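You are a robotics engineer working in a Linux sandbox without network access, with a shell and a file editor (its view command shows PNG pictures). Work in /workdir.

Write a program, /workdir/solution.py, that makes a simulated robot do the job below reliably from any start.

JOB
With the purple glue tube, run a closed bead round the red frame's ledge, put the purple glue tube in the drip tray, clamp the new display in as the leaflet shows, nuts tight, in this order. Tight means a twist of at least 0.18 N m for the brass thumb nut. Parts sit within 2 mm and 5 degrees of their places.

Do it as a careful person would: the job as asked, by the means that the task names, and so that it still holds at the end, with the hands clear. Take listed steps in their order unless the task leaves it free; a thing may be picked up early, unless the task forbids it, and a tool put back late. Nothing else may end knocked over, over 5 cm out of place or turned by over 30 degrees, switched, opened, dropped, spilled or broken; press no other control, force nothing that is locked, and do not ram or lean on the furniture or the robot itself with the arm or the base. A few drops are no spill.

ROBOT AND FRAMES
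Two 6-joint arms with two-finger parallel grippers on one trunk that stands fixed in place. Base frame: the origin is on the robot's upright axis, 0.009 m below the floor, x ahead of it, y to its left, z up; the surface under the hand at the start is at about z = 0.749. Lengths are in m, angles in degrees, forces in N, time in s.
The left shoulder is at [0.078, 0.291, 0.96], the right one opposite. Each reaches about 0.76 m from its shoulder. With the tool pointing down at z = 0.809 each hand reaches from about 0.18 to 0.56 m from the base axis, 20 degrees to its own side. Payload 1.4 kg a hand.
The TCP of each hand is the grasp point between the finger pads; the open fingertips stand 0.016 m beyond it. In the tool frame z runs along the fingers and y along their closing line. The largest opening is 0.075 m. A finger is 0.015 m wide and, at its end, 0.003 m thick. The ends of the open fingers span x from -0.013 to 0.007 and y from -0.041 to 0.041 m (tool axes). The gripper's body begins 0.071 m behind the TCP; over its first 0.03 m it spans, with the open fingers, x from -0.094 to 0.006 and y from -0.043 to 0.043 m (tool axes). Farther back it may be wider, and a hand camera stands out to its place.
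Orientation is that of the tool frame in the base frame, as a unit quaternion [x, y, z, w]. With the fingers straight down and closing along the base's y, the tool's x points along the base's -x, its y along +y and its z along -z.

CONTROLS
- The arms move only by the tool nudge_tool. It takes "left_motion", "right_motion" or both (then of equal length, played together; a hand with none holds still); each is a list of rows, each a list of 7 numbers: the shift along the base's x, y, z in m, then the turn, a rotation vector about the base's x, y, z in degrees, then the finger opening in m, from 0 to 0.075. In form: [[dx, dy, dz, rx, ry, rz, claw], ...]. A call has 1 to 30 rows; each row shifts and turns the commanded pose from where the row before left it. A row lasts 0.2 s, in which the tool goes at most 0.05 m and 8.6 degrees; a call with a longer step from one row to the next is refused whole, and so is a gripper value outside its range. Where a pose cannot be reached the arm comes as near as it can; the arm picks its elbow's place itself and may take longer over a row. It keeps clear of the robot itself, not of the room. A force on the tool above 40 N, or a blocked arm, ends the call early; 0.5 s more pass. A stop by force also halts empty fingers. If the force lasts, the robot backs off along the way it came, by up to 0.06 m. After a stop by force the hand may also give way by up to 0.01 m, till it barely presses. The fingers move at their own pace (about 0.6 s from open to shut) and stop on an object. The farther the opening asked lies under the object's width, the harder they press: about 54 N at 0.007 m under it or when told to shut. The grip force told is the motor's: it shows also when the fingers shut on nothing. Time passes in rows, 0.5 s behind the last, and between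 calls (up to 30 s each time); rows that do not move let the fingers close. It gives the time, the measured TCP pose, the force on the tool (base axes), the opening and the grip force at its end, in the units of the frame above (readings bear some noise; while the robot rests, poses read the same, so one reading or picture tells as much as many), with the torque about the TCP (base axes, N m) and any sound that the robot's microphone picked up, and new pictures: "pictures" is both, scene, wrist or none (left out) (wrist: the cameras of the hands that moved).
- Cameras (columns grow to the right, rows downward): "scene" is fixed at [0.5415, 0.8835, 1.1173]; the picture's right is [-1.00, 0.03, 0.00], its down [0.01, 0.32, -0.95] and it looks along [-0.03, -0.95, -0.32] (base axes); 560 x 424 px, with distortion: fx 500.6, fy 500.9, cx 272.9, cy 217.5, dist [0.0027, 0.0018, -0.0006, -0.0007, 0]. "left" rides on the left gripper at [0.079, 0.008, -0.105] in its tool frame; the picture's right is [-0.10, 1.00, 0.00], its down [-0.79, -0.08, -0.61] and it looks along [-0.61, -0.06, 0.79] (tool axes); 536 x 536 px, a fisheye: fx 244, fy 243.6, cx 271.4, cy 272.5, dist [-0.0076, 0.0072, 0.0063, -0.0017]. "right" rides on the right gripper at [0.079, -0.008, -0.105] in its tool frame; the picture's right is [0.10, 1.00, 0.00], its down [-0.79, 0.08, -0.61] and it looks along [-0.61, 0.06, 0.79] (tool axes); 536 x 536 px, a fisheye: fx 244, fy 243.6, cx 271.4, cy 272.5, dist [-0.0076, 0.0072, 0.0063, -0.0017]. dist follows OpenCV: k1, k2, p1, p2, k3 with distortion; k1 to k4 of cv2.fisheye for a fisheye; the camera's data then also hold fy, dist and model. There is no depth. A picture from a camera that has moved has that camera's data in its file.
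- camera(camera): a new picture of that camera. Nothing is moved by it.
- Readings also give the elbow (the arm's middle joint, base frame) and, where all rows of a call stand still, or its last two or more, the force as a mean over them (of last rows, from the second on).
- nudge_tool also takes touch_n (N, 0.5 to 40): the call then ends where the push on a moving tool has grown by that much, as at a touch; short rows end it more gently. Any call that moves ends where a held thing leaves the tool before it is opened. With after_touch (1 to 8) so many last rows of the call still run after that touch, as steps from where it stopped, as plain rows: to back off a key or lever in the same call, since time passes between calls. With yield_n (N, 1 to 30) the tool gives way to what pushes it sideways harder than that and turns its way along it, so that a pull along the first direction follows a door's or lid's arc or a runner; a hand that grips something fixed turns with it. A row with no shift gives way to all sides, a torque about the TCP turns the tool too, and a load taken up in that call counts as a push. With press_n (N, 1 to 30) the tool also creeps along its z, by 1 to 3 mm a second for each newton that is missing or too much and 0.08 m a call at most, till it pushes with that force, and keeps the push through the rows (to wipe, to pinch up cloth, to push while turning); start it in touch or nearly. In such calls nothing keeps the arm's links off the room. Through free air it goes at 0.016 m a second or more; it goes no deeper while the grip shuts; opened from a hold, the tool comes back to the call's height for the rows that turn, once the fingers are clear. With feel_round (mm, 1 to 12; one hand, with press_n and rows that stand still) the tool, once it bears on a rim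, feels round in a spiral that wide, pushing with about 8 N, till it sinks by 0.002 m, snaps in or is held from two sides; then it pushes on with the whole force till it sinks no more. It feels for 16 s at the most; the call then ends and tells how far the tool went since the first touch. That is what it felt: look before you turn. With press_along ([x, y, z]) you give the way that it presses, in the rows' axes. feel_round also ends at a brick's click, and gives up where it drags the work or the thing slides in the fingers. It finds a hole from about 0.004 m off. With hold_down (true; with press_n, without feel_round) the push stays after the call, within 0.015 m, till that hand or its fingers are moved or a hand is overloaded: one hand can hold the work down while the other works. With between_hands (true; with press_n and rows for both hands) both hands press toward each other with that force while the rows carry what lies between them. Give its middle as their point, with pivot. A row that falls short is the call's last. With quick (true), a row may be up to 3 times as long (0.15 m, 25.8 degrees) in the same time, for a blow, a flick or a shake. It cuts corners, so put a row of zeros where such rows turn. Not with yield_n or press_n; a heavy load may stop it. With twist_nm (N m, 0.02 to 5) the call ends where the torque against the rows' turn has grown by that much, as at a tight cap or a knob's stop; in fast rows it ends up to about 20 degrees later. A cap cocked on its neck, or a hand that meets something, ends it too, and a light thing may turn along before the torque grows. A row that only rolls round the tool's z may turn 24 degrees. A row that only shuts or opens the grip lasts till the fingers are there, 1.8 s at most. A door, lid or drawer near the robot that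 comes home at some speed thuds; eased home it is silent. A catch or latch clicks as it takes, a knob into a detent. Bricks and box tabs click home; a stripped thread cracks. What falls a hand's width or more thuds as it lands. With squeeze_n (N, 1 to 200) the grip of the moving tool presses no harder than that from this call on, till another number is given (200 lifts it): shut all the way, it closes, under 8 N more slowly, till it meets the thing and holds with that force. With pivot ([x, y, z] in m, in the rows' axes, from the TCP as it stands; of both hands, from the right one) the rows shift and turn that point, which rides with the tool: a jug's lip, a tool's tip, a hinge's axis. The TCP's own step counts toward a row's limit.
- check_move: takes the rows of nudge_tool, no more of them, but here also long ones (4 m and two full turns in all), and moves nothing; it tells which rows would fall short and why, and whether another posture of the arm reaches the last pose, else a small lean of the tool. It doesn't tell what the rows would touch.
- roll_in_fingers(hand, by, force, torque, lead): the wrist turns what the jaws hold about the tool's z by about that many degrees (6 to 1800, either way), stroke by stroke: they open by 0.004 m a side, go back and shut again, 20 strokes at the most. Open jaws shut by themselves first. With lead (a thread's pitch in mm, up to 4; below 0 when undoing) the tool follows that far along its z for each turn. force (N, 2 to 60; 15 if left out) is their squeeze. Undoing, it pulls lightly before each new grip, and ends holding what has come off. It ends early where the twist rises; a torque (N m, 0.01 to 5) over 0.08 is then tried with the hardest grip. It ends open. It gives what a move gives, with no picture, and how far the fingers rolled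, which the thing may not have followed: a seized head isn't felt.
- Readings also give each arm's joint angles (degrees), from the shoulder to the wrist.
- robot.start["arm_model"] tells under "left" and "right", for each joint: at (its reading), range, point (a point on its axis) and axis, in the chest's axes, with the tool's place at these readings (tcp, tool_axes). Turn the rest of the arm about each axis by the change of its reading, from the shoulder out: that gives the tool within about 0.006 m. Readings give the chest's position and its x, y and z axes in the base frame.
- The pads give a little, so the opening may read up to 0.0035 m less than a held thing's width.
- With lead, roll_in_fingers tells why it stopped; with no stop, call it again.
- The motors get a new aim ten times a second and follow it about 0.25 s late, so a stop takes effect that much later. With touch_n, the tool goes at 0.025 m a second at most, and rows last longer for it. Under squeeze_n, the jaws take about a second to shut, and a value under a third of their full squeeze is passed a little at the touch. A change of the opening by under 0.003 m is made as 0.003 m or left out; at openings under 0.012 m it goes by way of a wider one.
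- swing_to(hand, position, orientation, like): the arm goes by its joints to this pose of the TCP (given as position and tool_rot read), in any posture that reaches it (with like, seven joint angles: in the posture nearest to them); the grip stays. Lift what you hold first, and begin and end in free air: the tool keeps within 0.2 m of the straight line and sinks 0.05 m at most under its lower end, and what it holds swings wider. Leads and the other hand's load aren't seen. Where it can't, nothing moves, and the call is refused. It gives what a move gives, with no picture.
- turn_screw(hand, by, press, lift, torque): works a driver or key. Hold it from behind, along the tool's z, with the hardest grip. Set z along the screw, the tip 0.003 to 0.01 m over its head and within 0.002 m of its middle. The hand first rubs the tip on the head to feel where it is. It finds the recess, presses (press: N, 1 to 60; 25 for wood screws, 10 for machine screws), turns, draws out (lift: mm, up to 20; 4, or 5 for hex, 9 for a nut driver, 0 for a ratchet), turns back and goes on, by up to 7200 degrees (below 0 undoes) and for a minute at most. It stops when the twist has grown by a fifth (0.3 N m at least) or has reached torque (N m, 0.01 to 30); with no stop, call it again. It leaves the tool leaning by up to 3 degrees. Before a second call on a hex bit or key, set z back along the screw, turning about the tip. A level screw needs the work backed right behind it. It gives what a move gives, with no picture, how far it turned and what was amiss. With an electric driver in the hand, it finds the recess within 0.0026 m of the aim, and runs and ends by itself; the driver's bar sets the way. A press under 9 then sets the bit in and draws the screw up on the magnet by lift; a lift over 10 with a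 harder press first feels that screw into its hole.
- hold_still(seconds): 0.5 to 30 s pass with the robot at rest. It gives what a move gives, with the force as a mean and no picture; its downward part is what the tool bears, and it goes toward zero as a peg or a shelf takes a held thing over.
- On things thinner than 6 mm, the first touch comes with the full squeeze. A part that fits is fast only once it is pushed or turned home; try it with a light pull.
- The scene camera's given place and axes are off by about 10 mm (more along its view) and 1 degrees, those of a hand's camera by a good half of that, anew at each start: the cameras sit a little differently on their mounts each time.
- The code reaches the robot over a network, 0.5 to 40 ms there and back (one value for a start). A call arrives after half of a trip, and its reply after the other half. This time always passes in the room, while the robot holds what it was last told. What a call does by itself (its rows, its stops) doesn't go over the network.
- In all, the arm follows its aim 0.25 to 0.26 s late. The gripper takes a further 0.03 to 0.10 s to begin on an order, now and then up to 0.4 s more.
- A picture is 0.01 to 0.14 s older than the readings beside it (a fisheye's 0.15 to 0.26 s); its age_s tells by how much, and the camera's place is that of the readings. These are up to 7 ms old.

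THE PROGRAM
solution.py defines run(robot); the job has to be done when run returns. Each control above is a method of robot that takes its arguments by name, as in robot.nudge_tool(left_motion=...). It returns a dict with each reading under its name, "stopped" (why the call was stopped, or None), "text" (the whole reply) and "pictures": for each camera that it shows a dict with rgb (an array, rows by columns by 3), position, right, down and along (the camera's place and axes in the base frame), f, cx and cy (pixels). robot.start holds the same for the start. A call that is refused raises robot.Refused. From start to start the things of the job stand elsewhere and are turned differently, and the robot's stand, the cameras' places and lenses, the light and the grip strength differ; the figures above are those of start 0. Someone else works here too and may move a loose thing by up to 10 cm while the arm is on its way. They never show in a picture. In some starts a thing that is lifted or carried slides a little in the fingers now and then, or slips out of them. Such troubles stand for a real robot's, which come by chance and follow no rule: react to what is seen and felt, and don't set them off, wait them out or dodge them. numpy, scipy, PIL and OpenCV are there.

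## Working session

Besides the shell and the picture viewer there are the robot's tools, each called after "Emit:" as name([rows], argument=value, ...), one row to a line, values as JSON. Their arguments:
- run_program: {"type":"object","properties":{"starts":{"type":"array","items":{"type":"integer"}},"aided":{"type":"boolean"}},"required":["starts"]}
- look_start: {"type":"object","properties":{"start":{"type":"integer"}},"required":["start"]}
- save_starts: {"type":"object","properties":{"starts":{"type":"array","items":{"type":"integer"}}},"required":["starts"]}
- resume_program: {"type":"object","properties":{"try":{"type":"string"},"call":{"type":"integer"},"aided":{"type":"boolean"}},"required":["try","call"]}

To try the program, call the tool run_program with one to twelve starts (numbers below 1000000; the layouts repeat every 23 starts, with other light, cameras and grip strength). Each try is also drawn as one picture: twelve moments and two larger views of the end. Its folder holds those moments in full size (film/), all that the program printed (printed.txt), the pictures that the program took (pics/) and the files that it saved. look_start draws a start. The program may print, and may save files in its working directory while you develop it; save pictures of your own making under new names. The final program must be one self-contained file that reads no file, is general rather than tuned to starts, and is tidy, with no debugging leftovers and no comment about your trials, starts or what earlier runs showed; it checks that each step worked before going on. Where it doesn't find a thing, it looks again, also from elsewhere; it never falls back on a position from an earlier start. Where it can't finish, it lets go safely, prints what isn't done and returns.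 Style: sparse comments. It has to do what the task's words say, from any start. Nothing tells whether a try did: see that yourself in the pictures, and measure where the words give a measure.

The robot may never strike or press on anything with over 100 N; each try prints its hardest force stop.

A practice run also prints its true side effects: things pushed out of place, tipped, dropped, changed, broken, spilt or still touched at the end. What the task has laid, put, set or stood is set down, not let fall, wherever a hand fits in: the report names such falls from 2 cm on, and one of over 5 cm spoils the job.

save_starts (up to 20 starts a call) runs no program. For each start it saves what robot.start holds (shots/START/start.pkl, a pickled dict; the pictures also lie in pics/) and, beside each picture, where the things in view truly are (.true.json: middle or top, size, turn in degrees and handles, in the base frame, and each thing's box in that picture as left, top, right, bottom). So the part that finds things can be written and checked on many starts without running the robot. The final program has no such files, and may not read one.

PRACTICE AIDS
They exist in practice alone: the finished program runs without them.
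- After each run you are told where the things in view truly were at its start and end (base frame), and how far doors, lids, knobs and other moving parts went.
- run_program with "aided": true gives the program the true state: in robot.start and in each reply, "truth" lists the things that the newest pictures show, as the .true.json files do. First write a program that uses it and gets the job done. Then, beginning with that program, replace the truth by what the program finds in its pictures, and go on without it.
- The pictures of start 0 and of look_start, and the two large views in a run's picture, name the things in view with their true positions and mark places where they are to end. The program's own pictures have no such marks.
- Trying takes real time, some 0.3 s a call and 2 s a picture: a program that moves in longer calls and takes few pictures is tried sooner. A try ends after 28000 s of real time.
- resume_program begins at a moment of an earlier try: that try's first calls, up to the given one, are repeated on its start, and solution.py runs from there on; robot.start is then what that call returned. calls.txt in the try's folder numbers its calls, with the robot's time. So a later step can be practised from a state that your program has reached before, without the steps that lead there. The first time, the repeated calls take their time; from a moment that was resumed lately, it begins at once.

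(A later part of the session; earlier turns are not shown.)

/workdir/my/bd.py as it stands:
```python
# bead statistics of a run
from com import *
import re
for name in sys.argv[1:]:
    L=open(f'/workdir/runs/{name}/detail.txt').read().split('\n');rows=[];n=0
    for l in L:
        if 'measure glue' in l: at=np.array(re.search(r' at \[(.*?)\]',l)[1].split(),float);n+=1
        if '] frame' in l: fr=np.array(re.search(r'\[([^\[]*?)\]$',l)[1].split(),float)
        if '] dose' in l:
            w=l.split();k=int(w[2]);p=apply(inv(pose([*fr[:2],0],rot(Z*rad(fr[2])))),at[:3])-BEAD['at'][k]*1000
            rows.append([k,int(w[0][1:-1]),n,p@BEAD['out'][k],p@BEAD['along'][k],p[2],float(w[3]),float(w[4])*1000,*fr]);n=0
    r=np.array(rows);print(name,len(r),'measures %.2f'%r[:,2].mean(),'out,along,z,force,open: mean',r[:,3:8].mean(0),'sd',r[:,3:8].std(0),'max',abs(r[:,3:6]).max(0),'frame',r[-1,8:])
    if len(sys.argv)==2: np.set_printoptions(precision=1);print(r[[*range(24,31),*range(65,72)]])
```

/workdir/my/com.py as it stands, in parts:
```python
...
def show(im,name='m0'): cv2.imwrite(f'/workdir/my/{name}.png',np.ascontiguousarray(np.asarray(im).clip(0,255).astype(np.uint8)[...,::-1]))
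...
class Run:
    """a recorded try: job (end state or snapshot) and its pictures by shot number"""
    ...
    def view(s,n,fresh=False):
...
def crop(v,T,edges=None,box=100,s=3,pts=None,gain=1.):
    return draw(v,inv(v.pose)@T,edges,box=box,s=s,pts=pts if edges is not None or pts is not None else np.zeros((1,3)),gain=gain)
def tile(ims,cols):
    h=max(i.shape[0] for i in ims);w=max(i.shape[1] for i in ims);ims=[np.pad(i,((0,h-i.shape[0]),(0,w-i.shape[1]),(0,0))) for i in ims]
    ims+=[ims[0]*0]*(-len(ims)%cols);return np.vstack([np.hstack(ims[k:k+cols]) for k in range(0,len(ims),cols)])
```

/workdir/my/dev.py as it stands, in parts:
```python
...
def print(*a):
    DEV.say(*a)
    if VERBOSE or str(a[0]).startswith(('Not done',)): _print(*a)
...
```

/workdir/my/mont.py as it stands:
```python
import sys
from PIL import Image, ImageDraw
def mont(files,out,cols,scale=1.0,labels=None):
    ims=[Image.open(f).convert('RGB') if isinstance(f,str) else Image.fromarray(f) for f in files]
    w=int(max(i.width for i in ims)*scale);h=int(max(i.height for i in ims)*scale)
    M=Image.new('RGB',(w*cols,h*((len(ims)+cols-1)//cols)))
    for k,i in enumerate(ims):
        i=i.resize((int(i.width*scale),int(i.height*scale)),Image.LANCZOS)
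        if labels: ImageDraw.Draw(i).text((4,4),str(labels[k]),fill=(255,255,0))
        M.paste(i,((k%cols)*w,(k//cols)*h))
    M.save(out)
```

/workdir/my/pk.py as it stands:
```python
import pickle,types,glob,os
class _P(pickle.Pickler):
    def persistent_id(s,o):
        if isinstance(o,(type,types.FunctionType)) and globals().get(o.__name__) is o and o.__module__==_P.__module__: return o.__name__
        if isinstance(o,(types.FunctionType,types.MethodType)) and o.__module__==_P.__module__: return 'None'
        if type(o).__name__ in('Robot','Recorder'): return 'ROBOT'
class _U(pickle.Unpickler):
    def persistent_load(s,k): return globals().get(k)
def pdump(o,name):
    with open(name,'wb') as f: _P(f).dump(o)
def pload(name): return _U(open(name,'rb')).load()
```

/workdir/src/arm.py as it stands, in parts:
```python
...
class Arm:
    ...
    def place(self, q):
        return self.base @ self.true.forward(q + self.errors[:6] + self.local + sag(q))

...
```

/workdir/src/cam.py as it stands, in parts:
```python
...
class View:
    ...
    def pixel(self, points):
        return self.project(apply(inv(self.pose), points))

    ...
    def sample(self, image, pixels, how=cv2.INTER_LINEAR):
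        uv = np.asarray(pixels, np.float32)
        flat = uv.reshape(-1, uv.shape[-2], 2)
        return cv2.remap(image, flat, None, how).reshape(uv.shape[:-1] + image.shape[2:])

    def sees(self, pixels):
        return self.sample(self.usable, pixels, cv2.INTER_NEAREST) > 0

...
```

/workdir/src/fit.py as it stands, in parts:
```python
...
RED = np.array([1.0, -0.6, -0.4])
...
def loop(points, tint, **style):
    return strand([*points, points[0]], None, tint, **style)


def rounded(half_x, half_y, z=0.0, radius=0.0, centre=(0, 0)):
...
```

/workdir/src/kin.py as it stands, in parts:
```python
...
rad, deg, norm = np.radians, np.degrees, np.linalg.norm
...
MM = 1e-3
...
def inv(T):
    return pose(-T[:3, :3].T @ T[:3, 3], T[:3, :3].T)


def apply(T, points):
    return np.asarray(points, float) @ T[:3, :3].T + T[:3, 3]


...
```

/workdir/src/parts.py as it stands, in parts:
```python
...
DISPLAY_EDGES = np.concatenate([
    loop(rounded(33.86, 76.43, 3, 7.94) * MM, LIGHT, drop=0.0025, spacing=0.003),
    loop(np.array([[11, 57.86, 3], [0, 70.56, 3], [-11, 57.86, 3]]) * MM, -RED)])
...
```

```bash
cd /workdir && awk '/== step 2/{f=1} f' runs/037_start21/detail.txt | grep -vE "anchor|frame " | sed -e 's/  */ /g; s/\[ /[/g; s/ \]/]/g' | cut -c1-190 | head -70
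```

```text
[24] == step 2 the glue tube into the drip tray True 175.5 cpu 19
[24] choose display left cost 1.5 q [-16. 21. 49. 23. 5. 77.]
[25] refit display 168 0.99 True d [1.2 0.1 0.4 -1.9 -0.3 -0.5] at [-106.9 248.4 -1.9 -0.3 -0.1 -2.] col [129. 136.] ERR [1.8 -0.5 -2.4]
[26] refit display 154 0.91 True d [0.5 0. 0.6 0.1 -0.1 0.1] at [-106.4 248.5 -1.3 -0.2 -0.2 -2.] col [108. 109.] ERR [2.3 -0.5 -1.8]
[26] refit display 323 0.95 True d [-0.3 -0. -0.7 -0.1 0. -0.1] at [-106.6 248.4 -2. -0.3 -0.2 -2.1] col [109. 113.] ERR [2. -0.5 -2.5]
[27] refit display 163 0.96 True d [0.6 0.3 0.7 0.1 0.1 0.2] at [-106.1 248.8 -1.3 -0.2 -0.1 -1.8] col [107. 108.] ERR [2.6 -0.1 -1.8]
[27] gripped display 0.0670 25.4
[27] bring cost 0.8 [-41. 58. -23. 60. 2. 50.]
[27] route left spare -1
[29] measure display 204 0.81 True d [-0.1 -0.1 0.3 -0.1 0.1 0.] at [0.3 -1.7 26.6 -0.3 -0.3 -0.] col [118. 119.] ERR [0.4 0.3 0.1]
[31] measure display 193 0.80 True d [0. 0. -0. -0.1 -0.1 -0.] at [1.8 -3. 15.4 -0.4 -0.5 -0.1] col [119. 120.] ERR [-0.1 0. -0.1]
[33] measure display 192 0.81 True d [-0. -0.1 0.3 0.2 0.1 0.] at [0.4 0.1 9.5 0.7 0.1 -0.1] col [118. 120.] ERR [0.4 0. 1.]
[33] align [-2.5 0.3 -0.3 -1.2 -0.1 -0.5]
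[35] measure display 182 0.76 True d [-0. -0.1 -0.4 -0.1 -0.1 0.1] at [-0.6 0.7 9.4 0.6 0.4 -0.] col [120. 120.] ERR [0.4 -0.3 -0.1]
[35] align [0.8 -1.1 -0.6 -1. -0.4 -0.5]
[37] measure display 175 0.73 True d [-0. 0. 0.1 0. -0.1 -0.1] at [-0.5 0.8 9.5 0.6 0.3 -0.3] col [118. 120.] ERR [-0.5 -0.2 -0.]
[37] align [0.5 -1.2 -0.5 -1. -0.3 0.6]
[39] measure display 175 0.73 True d [0.1 -0. 0. 0. 0.2 0.1] at [-0.2 0.4 9.5 0.6 0.4 -0.1] col [117. 119.] ERR [-0.2 0.4 -0.]
[39] align [-0.3 -0.3 -0.7 -0.9 -0.5 -0.3]
[41] refit display 224 0.69 True d [-0.6 0.2 -0.7 -0.8 -4.1 -0.6] at [-0.9 0.4 4.2 -0.7 -4.1 -0.8] col [70. 97.] ERR [-1. 0.4 -0.3]
[41] check display [-0.6 0.1 -0.7 -0.7 -4.1 -0.6]
[41] Setback: the display does not sit right.
[41] choose display left cost 2.5 q [-43. 58. -21. 57. 8. 48.]
[42] refit display 162 0.95 True d [1.6 -0.2 1.2 0.8 2.6 0.9] at [0.7 0.2 5.4 0.1 -1.5 0.1] col [120. 126.] ERR [0.7 0.2 0.9]
[43] refit display 134 0.79 True d [-2.3 0.1 1.3 -0.4 0.8 -0.6] at [-1.6 0.3 6.7 -0.4 -0.7 -0.4] col [119. 120.] ERR [-1.6 0.3 2.2]
[43] refit display 251 0.74 True d [-0.1 -0. -0.5 -0.6 -3.8 -0.2] at [-1.7 0.3 6.2 -0.9 -4.4 -0.6] col [113. 121.] ERR [-1.8 0.3 1.7]
[44] refit display 130 0.76 True d [1.5 -0.7 0.2 -0.6 -0.1 -0.2] at [-0.1 -0.5 6.4 -1.5 -4.5 -0.8] col [121. 122.] ERR [-0.3 -0.4 1.9]
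[44] gripped display 0.0000 15.8
[44] Setback: the fingers missed the display.
[44] choose display left cost 2.4 q [-42. 53. -14. 50. 4. 50.]
[45] refit display 162 0.95 True d [1.2 0.8 -0.7 1.5 3.5 0.7] at [1. 0.4 5.8 -0.1 -0.9 -0.1] col [124. 129.] ERR [-0. -0.6 1.3]
[46] refit display 135 0.79 True d [-0.8 0.4 -0.5 -1.1 -1. -0.] at [0.2 0.7 5.3 -1.2 -1.9 -0.1] col [120. 121.] ERR [-0.9 -0.2 0.8]
[46] refit display 285 0.84 True d [0.3 -0.3 0.9 1. 1.5 0.1] at [0.6 0.4 6.1 -0.2 -0.4 -0.] col [121. 126.] ERR [-0.5 -0.5 1.6]
[47] refit display 130 0.76 True d [0.4 -0. -0.1 -0.5 -0.2 -0.1] at [0.9 0.4 6.1 -0.8 -0.6 -0.1] col [119. 120.] ERR [-0.1 -0.6 1.6]
[47] gripped display 0.0703 25.5
[47] bring cost 0.8 [-41. 57. -22. 59. 2. 50.]
[49] measure display 166 0.66 True d [-0.4 0.4 2.6 1.3 0.7 -0.2] at [-0.2 -0.7 27.7 1.2 0.5 -0.2] col [122. 123.] ERR [-1.2 0.2 3.2]
[51] measure display 161 0.66 True d [0.1 -0.1 -0.3 -0.3 0.1 0.] at [0.2 0.4 12.8 -0.1 0.2 -0.5] col [119. 120.] ERR [-0.8 0.5 2.3]
[53] measure display 167 0.68 True d [-0. -0. -0.1 -0.1 0.2 0.] at [-0. -0.1 12.5 -0.4 0.5 -0.2] col [119. 120.] ERR [-1. 0.9 3.]
[53] align [-0.8 0.9 -0.8 0.6 -0.6 0.2]
[55] measure display 163 0.66 True d [0. -0. -0. -0. 0.1 0.] at [-0.3 0.3 11.6 -0.2 0.7 -0.2] col [119. 121.] ERR [-0.3 0.3 3.1]
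[55] align [0.1 0.1 0.5 0.4 -0.8 0.2]
[57] refit display 240 0.71 True d [0.3 -0.3 -0.9 -0.6 -4.4 -0.1] at [0. -0. 4. -0.5 -4.4 -0.3] col [72. 99.] ERR [-0.1 -0. -0.5]
[57] check display [0.3 -0.3 -0.9 -0.5 -4.4 -0.1]
[57] Setback: the display does not sit right.
[57] Not done: the display into the frame
```

```bash
cd /workdir && sed -n 1,194p my/com.py | grep -nE "^def |^class |^    def " ; sed -n '/^class Run/,$p' my/com.py
```

```text
8:def ortho(v,T,w,h,res,z=0,how=cv2.INTER_CUBIC):
12:def load6(s):
21:def draw(v,T,edges=None,m=None,s=3,box=None,gain=1.0,flip=True,pts=None):
36:    def dot(p,c,r=1): cv2.circle(im,tuple(int(a) for a in ((p-[x0,y0]+.5)*s-.5)*16),int(r*13),c,-1,cv2.LINE_AA,4)
42:def nominal(side):
46:def toolpose(o,side): return pose(o[side+'_position'],Rotation.from_quat(o[side+'_tool_rot']).as_matrix())
47:def mounts(st): return {s:find_mount(View(st['pictures'][s]),s,toolpose(st,s),st[s+'_opening'])[0] for s in['left','right']}
48:def balance(v):
51:def loadrun(name,f='log.pkl'):
61:def locate(v,press,edges=None,wide=True):
65:def side_ortho(v,T,w,z0,z1,res):
71:def grid(im,x0,y0,res,step=.005,sx=1,sy=-1):
79:def curve(v,T,edges):
87:def tune(model,N,groups,spread,sig=1.0,rounds=3):
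109:def cal6(s):
131:def load30(s):
140:class Fake: pass
141:def cal30(s):
155:def mosaic(V,c,w,h,res,z,R=np.eye(3),p=2):
160:def show(im,name='m0'): cv2.imwrite(f'/workdir/my/{name}.png',np.ascontiguousarray(np.asarray(im).clip(0,255).astype(np.uint8)[...,::-1]))
161:class DEV:
164:class Run:
166:    def __init__(s,name,snap='end'):
175:    def view(s,n,fresh=False):
184:    def true(s,name,n=None):
190:def crop(v,T,edges=None,box=100,s=3,pts=None,gain=1.):
192:def tile(ims,cols):
class Run:
    """a recorded try: job (end state or snapshot) and its pictures by shot number"""
    def __init__(s,name,snap='end'):
        import glob
        s.dir=glob.glob(f'/workdir/runs/{name}')[0];s.job=pload(f'{s.dir}/end.pkl');s.looks={}
        for a in s.job.arms:
            for l in a.log:
                if isinstance(l[0],str): s.looks[l[4]]=(a,l)
        s.files=sorted((f for f in glob.glob(s.dir+'/pics/*.png') if not os.path.basename(f).startswith('000_') and 'scene' not in f),key=lambda f:int(os.path.basename(f).split('_')[0]))
        s.first=max(s.looks)-len(s.files)+1
        if snap!='end': s.job=pload(f'{s.dir}/{snap}.pkl')
    def view(s,n,fresh=False):
        import json
        a,l=s.looks[n];f=s.files[n-s.first];d=json.load(open(f[:-3]+'json'));d['rgb']=cv2.imread(f)[...,::-1]
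        v=View(d);v.q,v.arm,v.opening,v.truth,v.load=l[1],a,l[2],l[5],l[6]
        v.pose=l[7] if len(l)>7 else l[3]
        if fresh:
            loc=a.local;a.local=loc*0;v.pose=a.place(v.q)@a.mount;a.local=loc
        v.tool=v.pose@inv(a.mount)
        return v.without(v.tool,gripper_solids(l[2]))
    def true(s,name,n=None):
        out={}
        for k in ([n] if n else sorted(s.looks)):
            for t in s.looks[k][1][5] or []:
                if name in t['name']: out[tuple(np.round(t['centre'],2))]=(apply(s.job.press.pose@inv(s.job.true),t['centre']),t)
        return list(out.values())
def crop(v,T,edges=None,box=100,s=3,pts=None,gain=1.):
    return draw(v,inv(v.pose)@T,edges,box=box,s=s,pts=pts if edges is not None or pts is not None else np.zeros((1,3)),gain=gain)
def tile(ims,cols):
    h=max(i.shape[0] for i in ims);w=max(i.shape[1] for i in ims);ims=[np.pad(i,((0,h-i.shape[0]),(0,w-i.shape[1]),(0,0))) for i in ims]
    ims+=[ims[0]*0]*(-len(ims)%cols);return np.vstack([np.hstack(ims[k:k+cols]) for k in range(0,len(ims),cols)])
```

```bash
cd /workdir && for r in 16 3; do awk '/== step 2/{f=1} f' runs/037_start$r/detail.txt | grep -vE "anchor|frame |refit" | sed -e 's/  */ /g; s/\[ /[/g; s/ \]/]/g; s/ col \[[^]]*\]//' | cut -c1-150 | head -26; echo; done; python3 my/bd.py 037_start5; grep paleness runs/037_start5/detail.txt
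```

```text
[24] == step 2 the glue tube into the drip tray True 175.1 cpu 19
[24] choose display left cost 1.5 q [-21. 30. 33. 31. 5. 66.]
[27] gripped display 0.0670 31.0
[27] bring cost 0.7 [-47. 56. -21. 57. 3. 49.]
[27] route left spare -1
[29] measure display 181 0.71 True d [-0. 0. 1.4 0.2 -1.3 -0.2] at [-2.4 0.1 26.9 0.6 -1.4 -0.3] ERR [-0.4 0.3 -0.6]
[31] measure display 172 0.71 True d [0.1 0. 0.1 -0.1 0.4 0.1] at [-0.6 0. 16. 0.2 0.2 -0.1] ERR [0.4 0.1 -0.5]
[33] measure display 146 0.61 True d [-0.1 0.1 -0.2 -0.2 0.3 -0.1] at [0.1 -0.2 9.9 -0. 0.5 -0.2] ERR [1.2 -1.1 -1.6]
[33] align [0.2 0. 0.4 -0. -0.5 0.2]
[35] check display [-2.4 0.3 2. -0.3 -4.9 -0.2]
[35] Setback: the display does not sit right.
[35] choose display left cost 1.5 q [-48. 52. -13. 49. 5. 48.]
[38] gripped display 0.0703 25.8
[38] bring cost 1.0 [-47. 56. -20. 56. 3. 50.]
[40] measure display 197 0.76 True d [-1.3 0.9 0.8 -0. -1.7 0.2] at [-0.1 -1.5 21.5 -0.1 -1.7 -0.1] ERR [-0.3 0.5 0.]
[42] measure display 186 0.74 True d [0.1 -0.1 0.1 0. 0.5 0.1] at [-1.6 -0.4 12.7 0.3 0.6 -0.3] ERR [-0.6 -0.3 0.2]
[44] measure display 174 0.70 True d [-0.1 -0. 0.1 -1.1 -1.1 -0.3] at [-0.3 0.2 10. -0.5 -1. -0.4] ERR [-0.3 0.2 -0.5]
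[44] align [7.1 -0.4 1.9 1. 1.1 2.]
[46] measure display 162 0.66 True d [0.2 -0. -0.3 0.6 1.4 0.1] at [0. 1. 10.6 0.7 0.5 -0.2] ERR [-0.9 -0.1 -0.9]
[46] align [6.7 -1.2 -0.7 -1.2 -0.4 1.2]
[48] measure display 172 0.69 True d [0. -0. -0.1 -1.2 -0.2 -0.1] at [0.4 0.4 9.7 -0.6 -0.3 -0.3] ERR [-0.6 0.3 -0.8]
[48] align [6.5 -0.2 0.7 1.1 0.2 2.4]
[50] measure display 189 0.76 True d [-0.2 0.1 0.2 -0.8 -1.2 -0.1] at [1.6 -1.3 10.7 -1.5 -2.1 0.] ERR [-0.7 0.5 0.2]
[50] align [3.2 4.4 0.5 2.9 2.1 0.7]
[52] measure display 138 0.57 False d [0.6 -0.2 0.5 1.4 0.7 0.2] at [8.9 -3.4 10.6 0.3 -2.2 0.5] ERR [-0.4 -0.2 1.1]
[52] Setback: the display cannot be made out in the hand.

[24] == step 2 the glue tube into the drip tray True 183.2 cpu 18
[24] choose display left cost 2.0 q [4. 33. 20. 33. -20. 80.]
[27] gripped display 0.0668 27.7
[27] bring cost 1.2 [-22. 59. -31. 51. -20. 62.]
[27] route left spare -1
[29] measure display 182 0.74 True d [0.1 -0.1 0.7 -0.3 0.1 -0.] at [-0.1 0.3 26.7 -0.1 -0.2 0.1] ERR [-0.1 0.3 -0.8]
[31] measure display 178 0.75 True d [0.1 0. 0. 0. 0.3 0.1] at [-0.4 0.5 15. -0. 0.3 0.2] ERR [-0.4 -0.5 -0.5]
[33] measure display 185 0.80 True d [-0. 0.1 0.1 0.2 -0.1 0.] at [-0. -0.1 9.6 0. 0.4 -0.3] ERR [0. -0.1 0.1]
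[33] align [0.3 -0.3 1.5 -0. -0.4 0.1]
[35] measure display 195 0.83 True d [-0. -0. 0. 0.1 -0. 0.] at [0.1 -0.2 10.5 0.3 0.8 -0.2] ERR [0.1 -0.2 -0.]
[35] align [-0.1 -0.1 0.2 -0.4 -1. -0.2]
[37] check display [0.1 0.5 1.3 0.3 1.4 -0.1]
[37] Setback: the display does not sit right.
[37] choose display left cost 2.4 q [-20. 58. -28. 48. -25. 64.]
[40] gripped display 0.0700 26.6
[40] bring cost 1.2 [-20. 56. -23. 44. -25. 63.]
[42] measure display 179 0.68 True d [0.5 -0.5 0.9 -0.7 0.1 0.5] at [-0.6 0.5 21.2 -0.3 0.9 0.5] ERR [-0.6 0.5 1.7]
[44] measure display 188 0.74 True d [-0.1 -0.2 0.3 -0.3 -0.4 -0.] at [-0.4 0.5 14.4 -0.3 -0.3 -0.3] ERR [-0.4 0.5 1.9]
[46] measure display 187 0.74 True d [0.1 0.3 -0.5 0.7 0.7 -0.] at [0.2 0.3 8.9 0.4 0.4 -0.2] ERR [0.2 0.3 1.4]
[46] align [-0.2 -1.3 3.4 -0.6 -0.5 -0.]
[48] measure display 190 0.75 True d [-0.1 -0.4 0.5 -0.7 -0.7 0.] at [0.1 -0.5 13.3 -0.6 -0.3 -0.2] ERR [0.1 0.5 1.8]
[48] align [0. 0.8 -2.9 0.9 0.4 -0.2]
[50] measure display 190 0.75 True d [0.1 0.4 -0.5 0.7 0.6 0.] at [-0.3 0.6 9.5 0.4 0.4 -0.3] ERR [-0.3 0.6 1.]
[50] align [1.4 -2.1 2.5 -0.6 -0.5 0.2]
[52] measure display 184 0.74 True d [-0.1 -0.3 0.4 -0.5 -0.4 -0.] at [0.3 -0.6 12.8 -0.5 -0.2 -0.3] ERR [-0.6 0.5 1.3]
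[52] align [-0.9 0.9 -2.1 0.8 0.2 0.5]

037_start5 85 measures 1.15 out,along,z,force,open: mean [ 0.06 -0.46  1.89 21.12 16.85] sd [0.45 0.56 0.33 0.48 0.09] max [1.   1.6  2.77] frame [ 0.1 -0.2 -0.2]
[[ 24.   81.    1.    0.4  -0.9   1.6  21.1  17.    0.2  -0.4   0. ]
 [ 25.   83.    1.   -0.4  -0.4   2.5  21.2  17.    0.2  -0.4   0. ]
 [ 26.   85.    1.    0.1  -1.    1.9  20.9  17.    0.2  -0.4   0. ]
 [ 27.   87.    1.   -0.5  -1.    2.   21.2  16.8   0.2  -0.4   0. ]
 [ 28.   89.    1.   -0.5  -1.2   2.1  22.   16.8   0.2  -0.3   0. ]
 [ 29.   91.    1.    0.7   0.3   2.1  20.6  17.    0.2  -0.3  -0. ]
 [ 30.   93.    1.    0.8  -0.4   2.1  21.6  16.8   0.2  -0.2  -0. ]
 [ 65.  177.    1.    0.5  -0.5   1.4  21.1  16.8   0.1  -0.1  -0.2]
 [ 66.  179.    1.   -0.   -1.3   2.   20.5  16.8   0.1  -0.1  -0.2]
 [ 67.  181.    1.   -0.5  -0.9   1.4  20.3  16.8   0.1  -0.1  -0.2]
 [ 68.  183.    1.    0.7   0.4   1.7  21.7  16.8   0.1  -0.1  -0.2]
 [ 69.  187.    2.   -0.3  -0.3   2.3  21.3  16.8   0.1  -0.1  -0.2]
 [ 70.  189.    1.    0.4   0.1   1.5  22.3  16.8   0.1  -0.1  -0.2]
 [ 71.  191.    1.    0.3  -0.1   1.4  21.2  16.8   0.1  -0.1  -0.2]]
[233] paleness [19.1 25.2 33.2 45.8 54.7] 274 near [20.9 24.9 35.3]
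```

```bash
cd /workdir && sed -n 1,8p my/com.py && sed -n 21,41p my/com.py && cat > my/t60.py <<'E'
from com import *
ims=[]
for name,ns in (('037_start21',(40,41)),('037_start16',(34,35)),('037_start3',(36,37))):
    r=Run(name)
    for n in ns:
        v=r.view(n)
        for t in v.truth:
            if 'new display' in t['name'] or t['name']=='red frame': print(name,n,t['name'],(apply(inv(r.job.true),t['centre'])*1000).round(1),{k:t[k] for k in t if k not in('name','centre','box','size')})
        ims.append(crop(v,r.job.press.pose,box=115,s=2))
show(tile(ims,2))
E
cd my && python3 t60.py
```

```text
import pickle,sys
sys.path.insert(0,'/workdir/my')
from plot import *
from mont import mont
for f in ['kin','cam','fit','grip','arm','press','tube','parts','scan','things','plan','look','hands','job']: exec(open(f'/workdir/src/{f}.py').read())
exec(open('/workdir/my/pk.py').read())
np.set_printoptions(precision=2,suppress=True,linewidth=170)
def ortho(v,T,w,h,res,z=0,how=cv2.INTER_CUBIC):
def draw(v,T,edges=None,m=None,s=3,box=None,gain=1.0,flip=True,pts=None):
    if edges is not None and m is None: m=Match(v,T,edges,2)
    if callable(edges): edges=edges(inv(T)[:3,3])
    uv=np.zeros((0,2))
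    if edges is not None:
        eye=inv(T)[:3,3];facing=((eye-edges['at'])*edges['out']).sum(1)>0
        uv=v.project(apply(T,edges['at']-np.outer(edges['drop']*facing,Z)))
    uv2=v.project(apply(T,pts)) if pts is not None else np.zeros((0,2))
    if box is None: box=(0,0,v.rgb.shape[1],v.rgb.shape[0])
    elif np.isscalar(box):
        a=np.r_[uv,uv2];c=(a.min(0)+a.max(0))/2;x0,y0=np.clip(c-box/2,0,np.array(v.rgb.shape[1::-1])-box).astype(int);box=(x0,y0,x0+box,y0+box)
    x0,y0,x1,y1=box
    im=v.rgb*gain
    im=im+(v.usable==0)[...,None]*np.array([0,0,25],np.float32)
    im=cv2.resize(im[y0:y1,x0:x1],None,fx=s,fy=s,interpolation=cv2.INTER_CUBIC).clip(0,255).astype(np.uint8)
    def dot(p,c,r=1): cv2.circle(im,tuple(int(a) for a in ((p-[x0,y0]+.5)*s-.5)*16),int(r*13),c,-1,cv2.LINE_AA,4)
    good=np.zeros(len(uv),bool)
    if m is not None and len(m.found)==len(uv): good[m.found]=abs(m.errors(T))<.9
    for p,g in zip(uv,good): dot(p,(0,255,255) if g else (255,0,255))
    for p in uv2: dot(p,(255,255,0),1.5)
    return im[::-1,::-1].copy() if flip and v.fisheye else im
037_start21 40 red frame [ 0. -0.  4.] {'yaw': -179.0, 'tilt': 180, 'foot_top_z': [0.75, 0.758]}
037_start21 40 new display [ 0. -0.  6.] {'yaw': -179.0, 'tilt': 180, 'foot_top_z': [0.755, 0.758]}
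037_start21 41 red frame [ 0. -0.  4.] {'yaw': -179.0, 'tilt': 180, 'foot_top_z': [0.75, 0.758]}
037_start21 41 new display [ 0. -0.  6.] {'yaw': -179.0, 'tilt': 180, 'foot_top_z': [0.755, 0.758]}
037_start16 34 red frame [0. 0. 4.] {'yaw': 175.0, 'tilt': 180, 'foot_top_z': [0.75, 0.758]}
037_start16 34 new display [-2.1  0.8  8. ] {'yaw': 175.0, 'tilt': 178, 'foot_top_z': [0.755, 0.76]}
037_start16 35 red frame [0. 0. 4.] {'yaw': 175.0, 'tilt': 180, 'foot_top_z': [0.75, 0.758]}
037_start16 35 new display [-2.1  0.8  8. ] {'yaw': 175.0, 'tilt': 178, 'foot_top_z': [0.755, 0.76]}
037_start3 36 red frame [ 0. -0.  4.] {'yaw': -178.0, 'tilt': 180, 'foot_top_z': [0.759, 0.767]}
037_start3 36 new display [ 1.  -0.1  7. ] {'yaw': -178.0, 'tilt': 180, 'foot_top_z': [0.764, 0.767]}
037_start3 37 red frame [ 0. -0.  4.] {'yaw': -178.0, 'tilt': 180, 'foot_top_z': [0.759, 0.767]}
037_start3 37 new display [ 1.  -0.1  7. ] {'yaw': -178.0, 'tilt': 180, 'foot_top_z': [0.764, 0.767]}
```

```bash
cd /workdir/my && sed -i 's/box=115,s=2/box=240,s=2/; s/ims.append(crop(v,r.job.press.pose,/ims.append(crop(v,r.job.press.pose,/; s/show(tile(ims,2))/show(tile(ims[::2]+ims[1::2],3))/' t60.py && python3 t60.py >/dev/null
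```

```text
(no output)
```

View /workdir/my/m0.png

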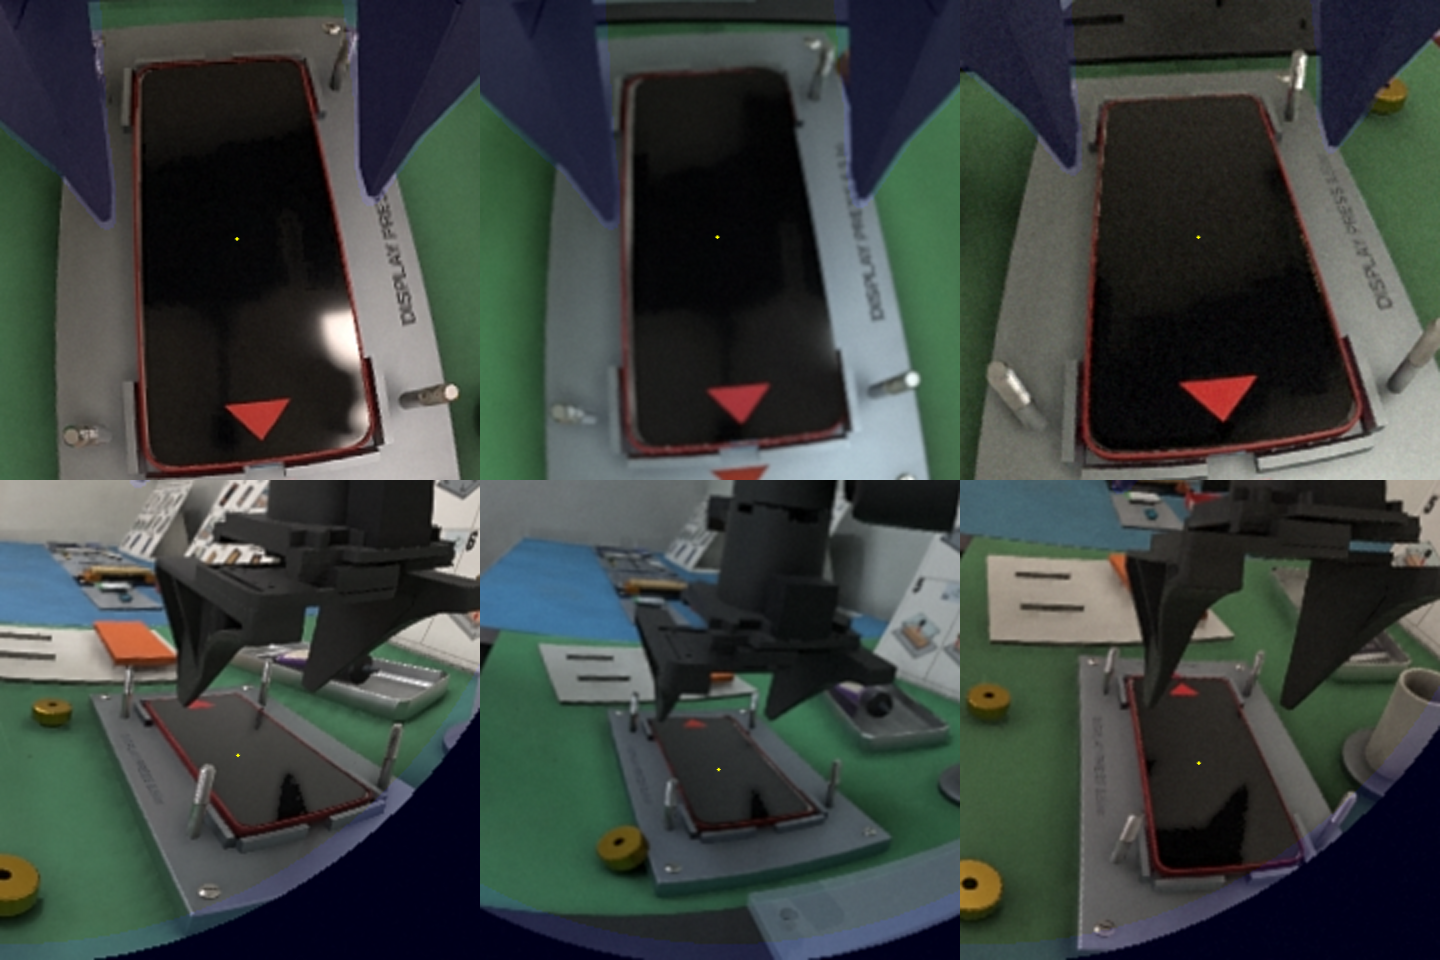

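```bash
cd /workdir && cat my/lg.py; grep -E "^\[(2[89]|3[0-5])\] (anchor|frame|NO)" runs/037_start16/detail.txt; cat > my/t61.py <<'E'
from com import *
r=Run('037_start16');a=r.job.arms[0]
P=r.job.press.pose
on=False
for l in a.log:
    if isinstance(l[0],str):
        on=30<=l[4]<34 
        if 30<=l[4]<=34: print('look',l[4],deg(l[1]).round(2),(inv(P)@a.place(l[1]))[:3,3]*1000)
    elif on: print(round(l[2]['clock'],1),len(l[0]),round(l[1]*1000),deg(l[3]).round(2),(inv(P)@a.place(l[3]))[:3,3]*1000,l[2]['left_contact_force'],l[2]['left_opening'])
ims=[]
for n in (30,32,33):
    v=r.view(n);ims.append(crop(v,v.load,DISPLAY_EDGES,box=300 if n<33 else 200,s=2 if n<33 else 3))
    for t in v.truth:
        if 'new display' in t['name'] or t['name']=='red frame': print(n,t['name'],t['centre'],t['foot_top_z'])
show(tile(ims,3))
E
cd my && python3 t61.py
```

```text
from com import *
R=Run(sys.argv[1]);j=R.job;a=j.arms[int(sys.argv[2])];t0,t1=map(float,sys.argv[3:5]);s=a.side;np.set_printoptions(precision=1)
for l in a.log:
    if isinstance(l[0],str):
        if 't' in dir() and t0<=t<=t1: print('  look',l[4])
    else:
        r=l[2];t=r['clock']
        if t0<=t<=t1: print(t,len(l[0]),'op %.1f'%(r[s+'_opening']*1000),r[s+'_finger_force'],apply(inv(j.press.pose),a.place(l[3])[:3,3])*1000,'F',r[s+'_contact_force'],'M',r[s+'_moment'] if len(sys.argv)>5 else '','P'*(len(l)>4))
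[28] anchor left 187 0.87 [-2.3  0.3 -1.1]
[29] anchor right 331 0.85 [ 1.9 -0.3  2.6]
[29] frame 109 0.99 [ 0.1  0.  -0.1]
[30] anchor left 194 0.87 [ 0.3 -0.5  0.1]
[31] anchor right 263 0.80 [ 0.1 -0.2  0. ]
[31] frame 60 0.94 [ 0.1 -0.2 -0.2]
[32] anchor left 195 0.88 [ 0.3 -0.5 -0.8]
[33] anchor right 237 0.82 [-0. -0. -0.]
[33] frame 15 1.00 [ 0.1 -0.2 -0.2]
[34] anchor left 291 0.57 [-0.2  0.8 -0.7]
[35] anchor right 392 0.67 [-0.  -0.2 -0. ]
look 30 [-46.68  56.42 -22.96  58.82   1.47  49.82] [-0.25 -1.23 29.67]
224.5 4 0 [-46.68  57.07 -22.98  57.94   1.59  49.74] [ 1.23 -2.02 24.48] [-0.5, -0.5, -0.2] 0.067
225.8 4 0 [-46.68  57.08 -23.01  57.99   1.58  49.79] [ 1.2  -2.   24.53] [-0.1, -0.4, -0.1] 0.067
227.1 4 0 [-46.68  57.04 -22.96  57.93   1.58  49.8 ] [ 1.31 -2.08 24.63] [1.5, -1.5, -0.7] 0.067
228.4 4 0 [-46.68  57.09 -23.01  58.08   1.58  49.72] [ 0.86 -1.74 24.55] [-0.9, 0.3, 0.1] 0.067
229.8 4 0 [-46.68  57.1  -23.01  58.18   1.57  49.78] [ 0.58 -1.49 24.57] [-1.7, 2.1, -0.2] 0.067
look 32 [-46.68  57.09 -23.    58.3    1.58  49.78] [ 0.18 -1.14 24.67]
233.6 3 75 [-46.66  57.08 -22.98  58.59   1.58  49.8 ] [-0.64 -0.17 24.92] [-0.2, 0.5, 0.7] 0.0751
235.7 8 75 [-46.66  54.51 -25.28  64.51   1.59  49.87] [-4.05  2.16 55.89] [-0.6, 0.5, -1.6] 0.0751
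look 34 [-46.66  54.51 -25.28  64.51   1.59  49.87] [-4.05  2.16 55.89]
30 red frame [0.392, 0.015, 0.754] [0.75, 0.758]
30 new display [0.391, 0.015, 0.768] [0.767, 0.77]
32 red frame [0.392, 0.015, 0.754] [0.75, 0.758]
32 new display [0.392, 0.015, 0.762] [0.761, 0.764]Traceback (most recent call last):
  File "/workdir/my/t61.py", line 12, in <module>
    v=r.view(n);ims.append(crop(v,v.load,DISPLAY_EDGES,box=300 if n<33 else 200,s=2 if n<33 else 3))
                           ~~~~^^^^^^^^^^^^^^^^^^^^^^^^^^^^^^^^^^^^^^^^^^^^^^^^^^^^^^^^^^^^^^^^^^^^
  File "/workdir/my/com.py", line 191, in crop
    return draw(v,inv(v.pose)@T,edges,box=box,s=s,pts=pts if edges is not None or pts is not None else np.zeros((1,3)),gain=gain)
                  ~~~~~~~~~~~^~
ValueError: matmul: Input operand 1 does not have enough dimensions (has 0, gufunc core with signature (n?,k),(k,m?)->(n?,m?) requires 1)
```

```bash
cd /workdir/my && cat > t62.py <<'E'
from com import *
r=Run('037_start16');a=r.job.arms[0]
prev=None
for l in a.log:
    if isinstance(l[0],str):
        if 28<=l[4]<=34: print('look',l[4],deg(l[1])[3].round(2))
        prev=l[1]
    else:
        if 205<l[2]['clock']<236: print(round(l[2]['clock'],1),'cmd',deg(l[0][-4:,3]),'->',deg(l[3][3]).round(2),'lag',deg(l[0][-1]-l[3]),'want',deg(l[4][3]).round(2) if len(l)>4 else '')
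        prev=l[3]
for name in ('037_start5','036_start21','037_start16','037_start3','037_start21'):
    r=Run(name)
    for a in r.job.arms:
        D=[];L=[];prev=None;last=None
        for l in a.log:
            if isinstance(l[0],str):
                if last is not None and len(last)>4: L.append(deg(l[1]-prev))
                prev=l[1];last=None
            else:
                if prev is not None and np.ptp(l[0],axis=0).max()<1e-6: D.append(deg(l[3]-prev))
                prev=l[3];last=l
        if len(D)>5: print(name,a.side,len(D),'grip drift rms',np.sqrt((np.array(D)**2).mean(0)),'p90',np.percentile(np.abs(D),90,axis=0),'look',np.sqrt((np.array(L)**2).mean(0)))
E
python3 t62.py
```

```text
205.3 cmd [36.53 36.53 36.53 36.53] -> 35.43 lag [ 0.1  -1.12 -1.56  1.09  0.06  0.15] want 
207.1 cmd [41.75 41.75 41.75 41.75] -> 40.69 lag [ 0.12 -0.75 -1.73  1.06  0.28  0.14] want 
210.8 cmd [64.71 64.71 64.71 64.71] -> 64.12 lag [-0.53  1.7  -1.56  0.59 -0.2  -0.31] want 
212.3 cmd [58.45 58.45 58.45 58.45] -> 58.79 lag [ 0.12  1.88 -0.65 -0.34  0.96  0.32] want 
look 28 58.71
220.9 cmd [58.99 59.2  59.43 59.43] -> 58.82 lag [ 0.72  1.8  -2.07  0.62 -0.68  0.51] want 
look 30 58.82
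224.5 cmd [58.51 56.61 58.51 58.51] -> 57.94 lag [ 0.03  0.44 -1.13  0.57  0.42  0.11] want -0.68
225.8 cmd [58.79 59.64 58.79 58.79] -> 57.99 lag [ 0.03  0.38 -1.12  0.8   0.2   0.28] want 0.23
227.1 cmd [58.94 59.82 58.94 58.94] -> 57.93 lag [ 0.03  0.43 -1.19  1.01  0.18  0.02] want 0.21
228.4 cmd [59.03 60.06 59.03 59.03] -> 58.08 lag [ 0.03  0.34 -1.09  0.94  0.18  0.11] want 0.24
229.8 cmd [59.22 59.99 59.22 59.22] -> 58.18 lag [ 0.03  0.38 -1.14  1.04  0.19  0.27] want 0.12
look 32 58.3
233.6 cmd [58.94 58.94 58.94] -> 58.59 lag [ 0.03  0.4  -1.16  0.35  0.18  0.02] want 
235.7 cmd [65.71 65.71 65.71 65.71] -> 64.51 lag [ 0.32 -1.13 -2.24  1.19  0.07  0.22] want 
look 34 64.51
037_start5 left 183 grip drift rms [0.03 0.04 0.43 0.46 0.08 0.05] p90 [0.02 0.03 0.03 0.04 0.08 0.07] look [0.   0.   0.01 0.01 0.02 0.02]
036_start21 left 180 grip drift rms [0.03 0.11 0.42 0.57 0.06 0.05] p90 [0.04 0.03 0.03 0.05 0.08 0.08] look [0.   0.01 0.01 0.01 0.02 0.03]
037_start16 left 18 grip drift rms [0.05 0.79 1.17 1.95 0.11 0.09] p90 [0.08 0.94 1.88 3.61 0.16 0.1 ] look [0.   0.   0.01 0.04 0.   0.  ]
037_start3 left 25 grip drift rms [0.01 0.62 1.26 1.85 0.09 0.19] p90 [0.01 0.78 1.96 3.92 0.06 0.11] look [0.   0.   0.01 0.02 0.01 0.02]
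037_start21 left 24 grip drift rms [0.05 0.31 0.7  1.34 0.41 0.18] p90 [0.05 0.1  0.07 0.92 0.09 0.05] look [0.   0.   0.   0.01 0.   0.04]
```

```bash
cd /workdir/my && cat plot.py | head -30 && cat > t63.py <<'E'
from com import *
RIM=loop(rounded(35.07, 77.89, 7.7, 7.94) * MM, RED, spacing=0.002)
rows=[]
for name,ns in (('037_start21',(40,41)),('037_start16',(34,35)),('037_start3',(36,37))):
    r=Run(name)
    for n in ns:
        v=r.view(n)
        off=np.arange(-5,5.1,.25)
        p=apply(r.job.press.pose,RIM['at']+np.multiply.outer(off,RIM['out'])*MM)
        uv=v.pixel(p);c=v.sample(v.rgb,uv)*v.sees(uv)[...,None]
        rows.append(cv2.resize(c*1.6,None,fx=6,fy=3,interpolation=cv2.INTER_NEAREST));rows.append(rows[-1][:3]*0+255)
show(np.vstack(rows))
E
python3 t63.py
```

```text
import numpy as np, cv2
COL=[(200,0,0),(0,140,0),(0,0,220),(200,120,0),(150,0,170),(0,150,160),(90,90,90)]
def panel(series,title='',w=520,h=340,equal=False,line=True):
    im=np.full((h,w,3),255,np.uint8)
    xs=np.concatenate([np.ravel(s[0]) for s in series]);ys=np.concatenate([np.ravel(s[1]) for s in series])
    x0,x1,y0,y1=np.nanmin(xs),np.nanmax(xs),np.nanmin(ys),np.nanmax(ys)
    x1+=1e-9;y1+=1e-9
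    sx=(w-70)/(x1-x0);sy=(h-50)/(y1-y0)
    if equal: sx=sy=min(sx,sy)
    P=lambda x,y:(int(55+(x-x0)*sx),int(h-25-(y-y0)*sy))
    def ticks(a,b):
        st=10**np.floor(np.log10((b-a)/4));
        for m in(1,2,5,10):
            if (b-a)/(st*m)<=8: st*=m;break
        return np.arange(np.ceil(a/st)*st,b,st)
    for t in ticks(x0,x1): cv2.line(im,P(t,y0),P(t,y1),(225,225,225));cv2.putText(im,'%.4g'%round(t,6),(P(t,y0)[0]-10,h-8),0,0.38,(0,0,0))
    for t in ticks(y0,y1): cv2.line(im,P(x0,t),P(x1,t),(225,225,225));cv2.putText(im,'%.4g'%round(t,6),(3,P(x0,t)[1]+4),0,0.38,(0,0,0))
    for k,s in enumerate(series):
        pts=[P(a,b) for a,b in zip(s[0],s[1]) if np.isfinite(a+b)]
        for i,p in enumerate(pts):
            cv2.circle(im,p,2,COL[k%7],-1)
            if i and line: cv2.line(im,pts[i-1],p,COL[k%7],1,cv2.LINE_AA)
    cv2.putText(im,title,(60,15),0,0.5,(0,0,0))
    return im
def save(panels,out,cols=3):
    while len(panels)%cols: panels.append(np.full_like(panels[0],255))
    cv2.imwrite(out,np.vstack([np.hstack(panels[i:i+cols]) for i in range(0,len(panels),cols)])[...,::-1])
```

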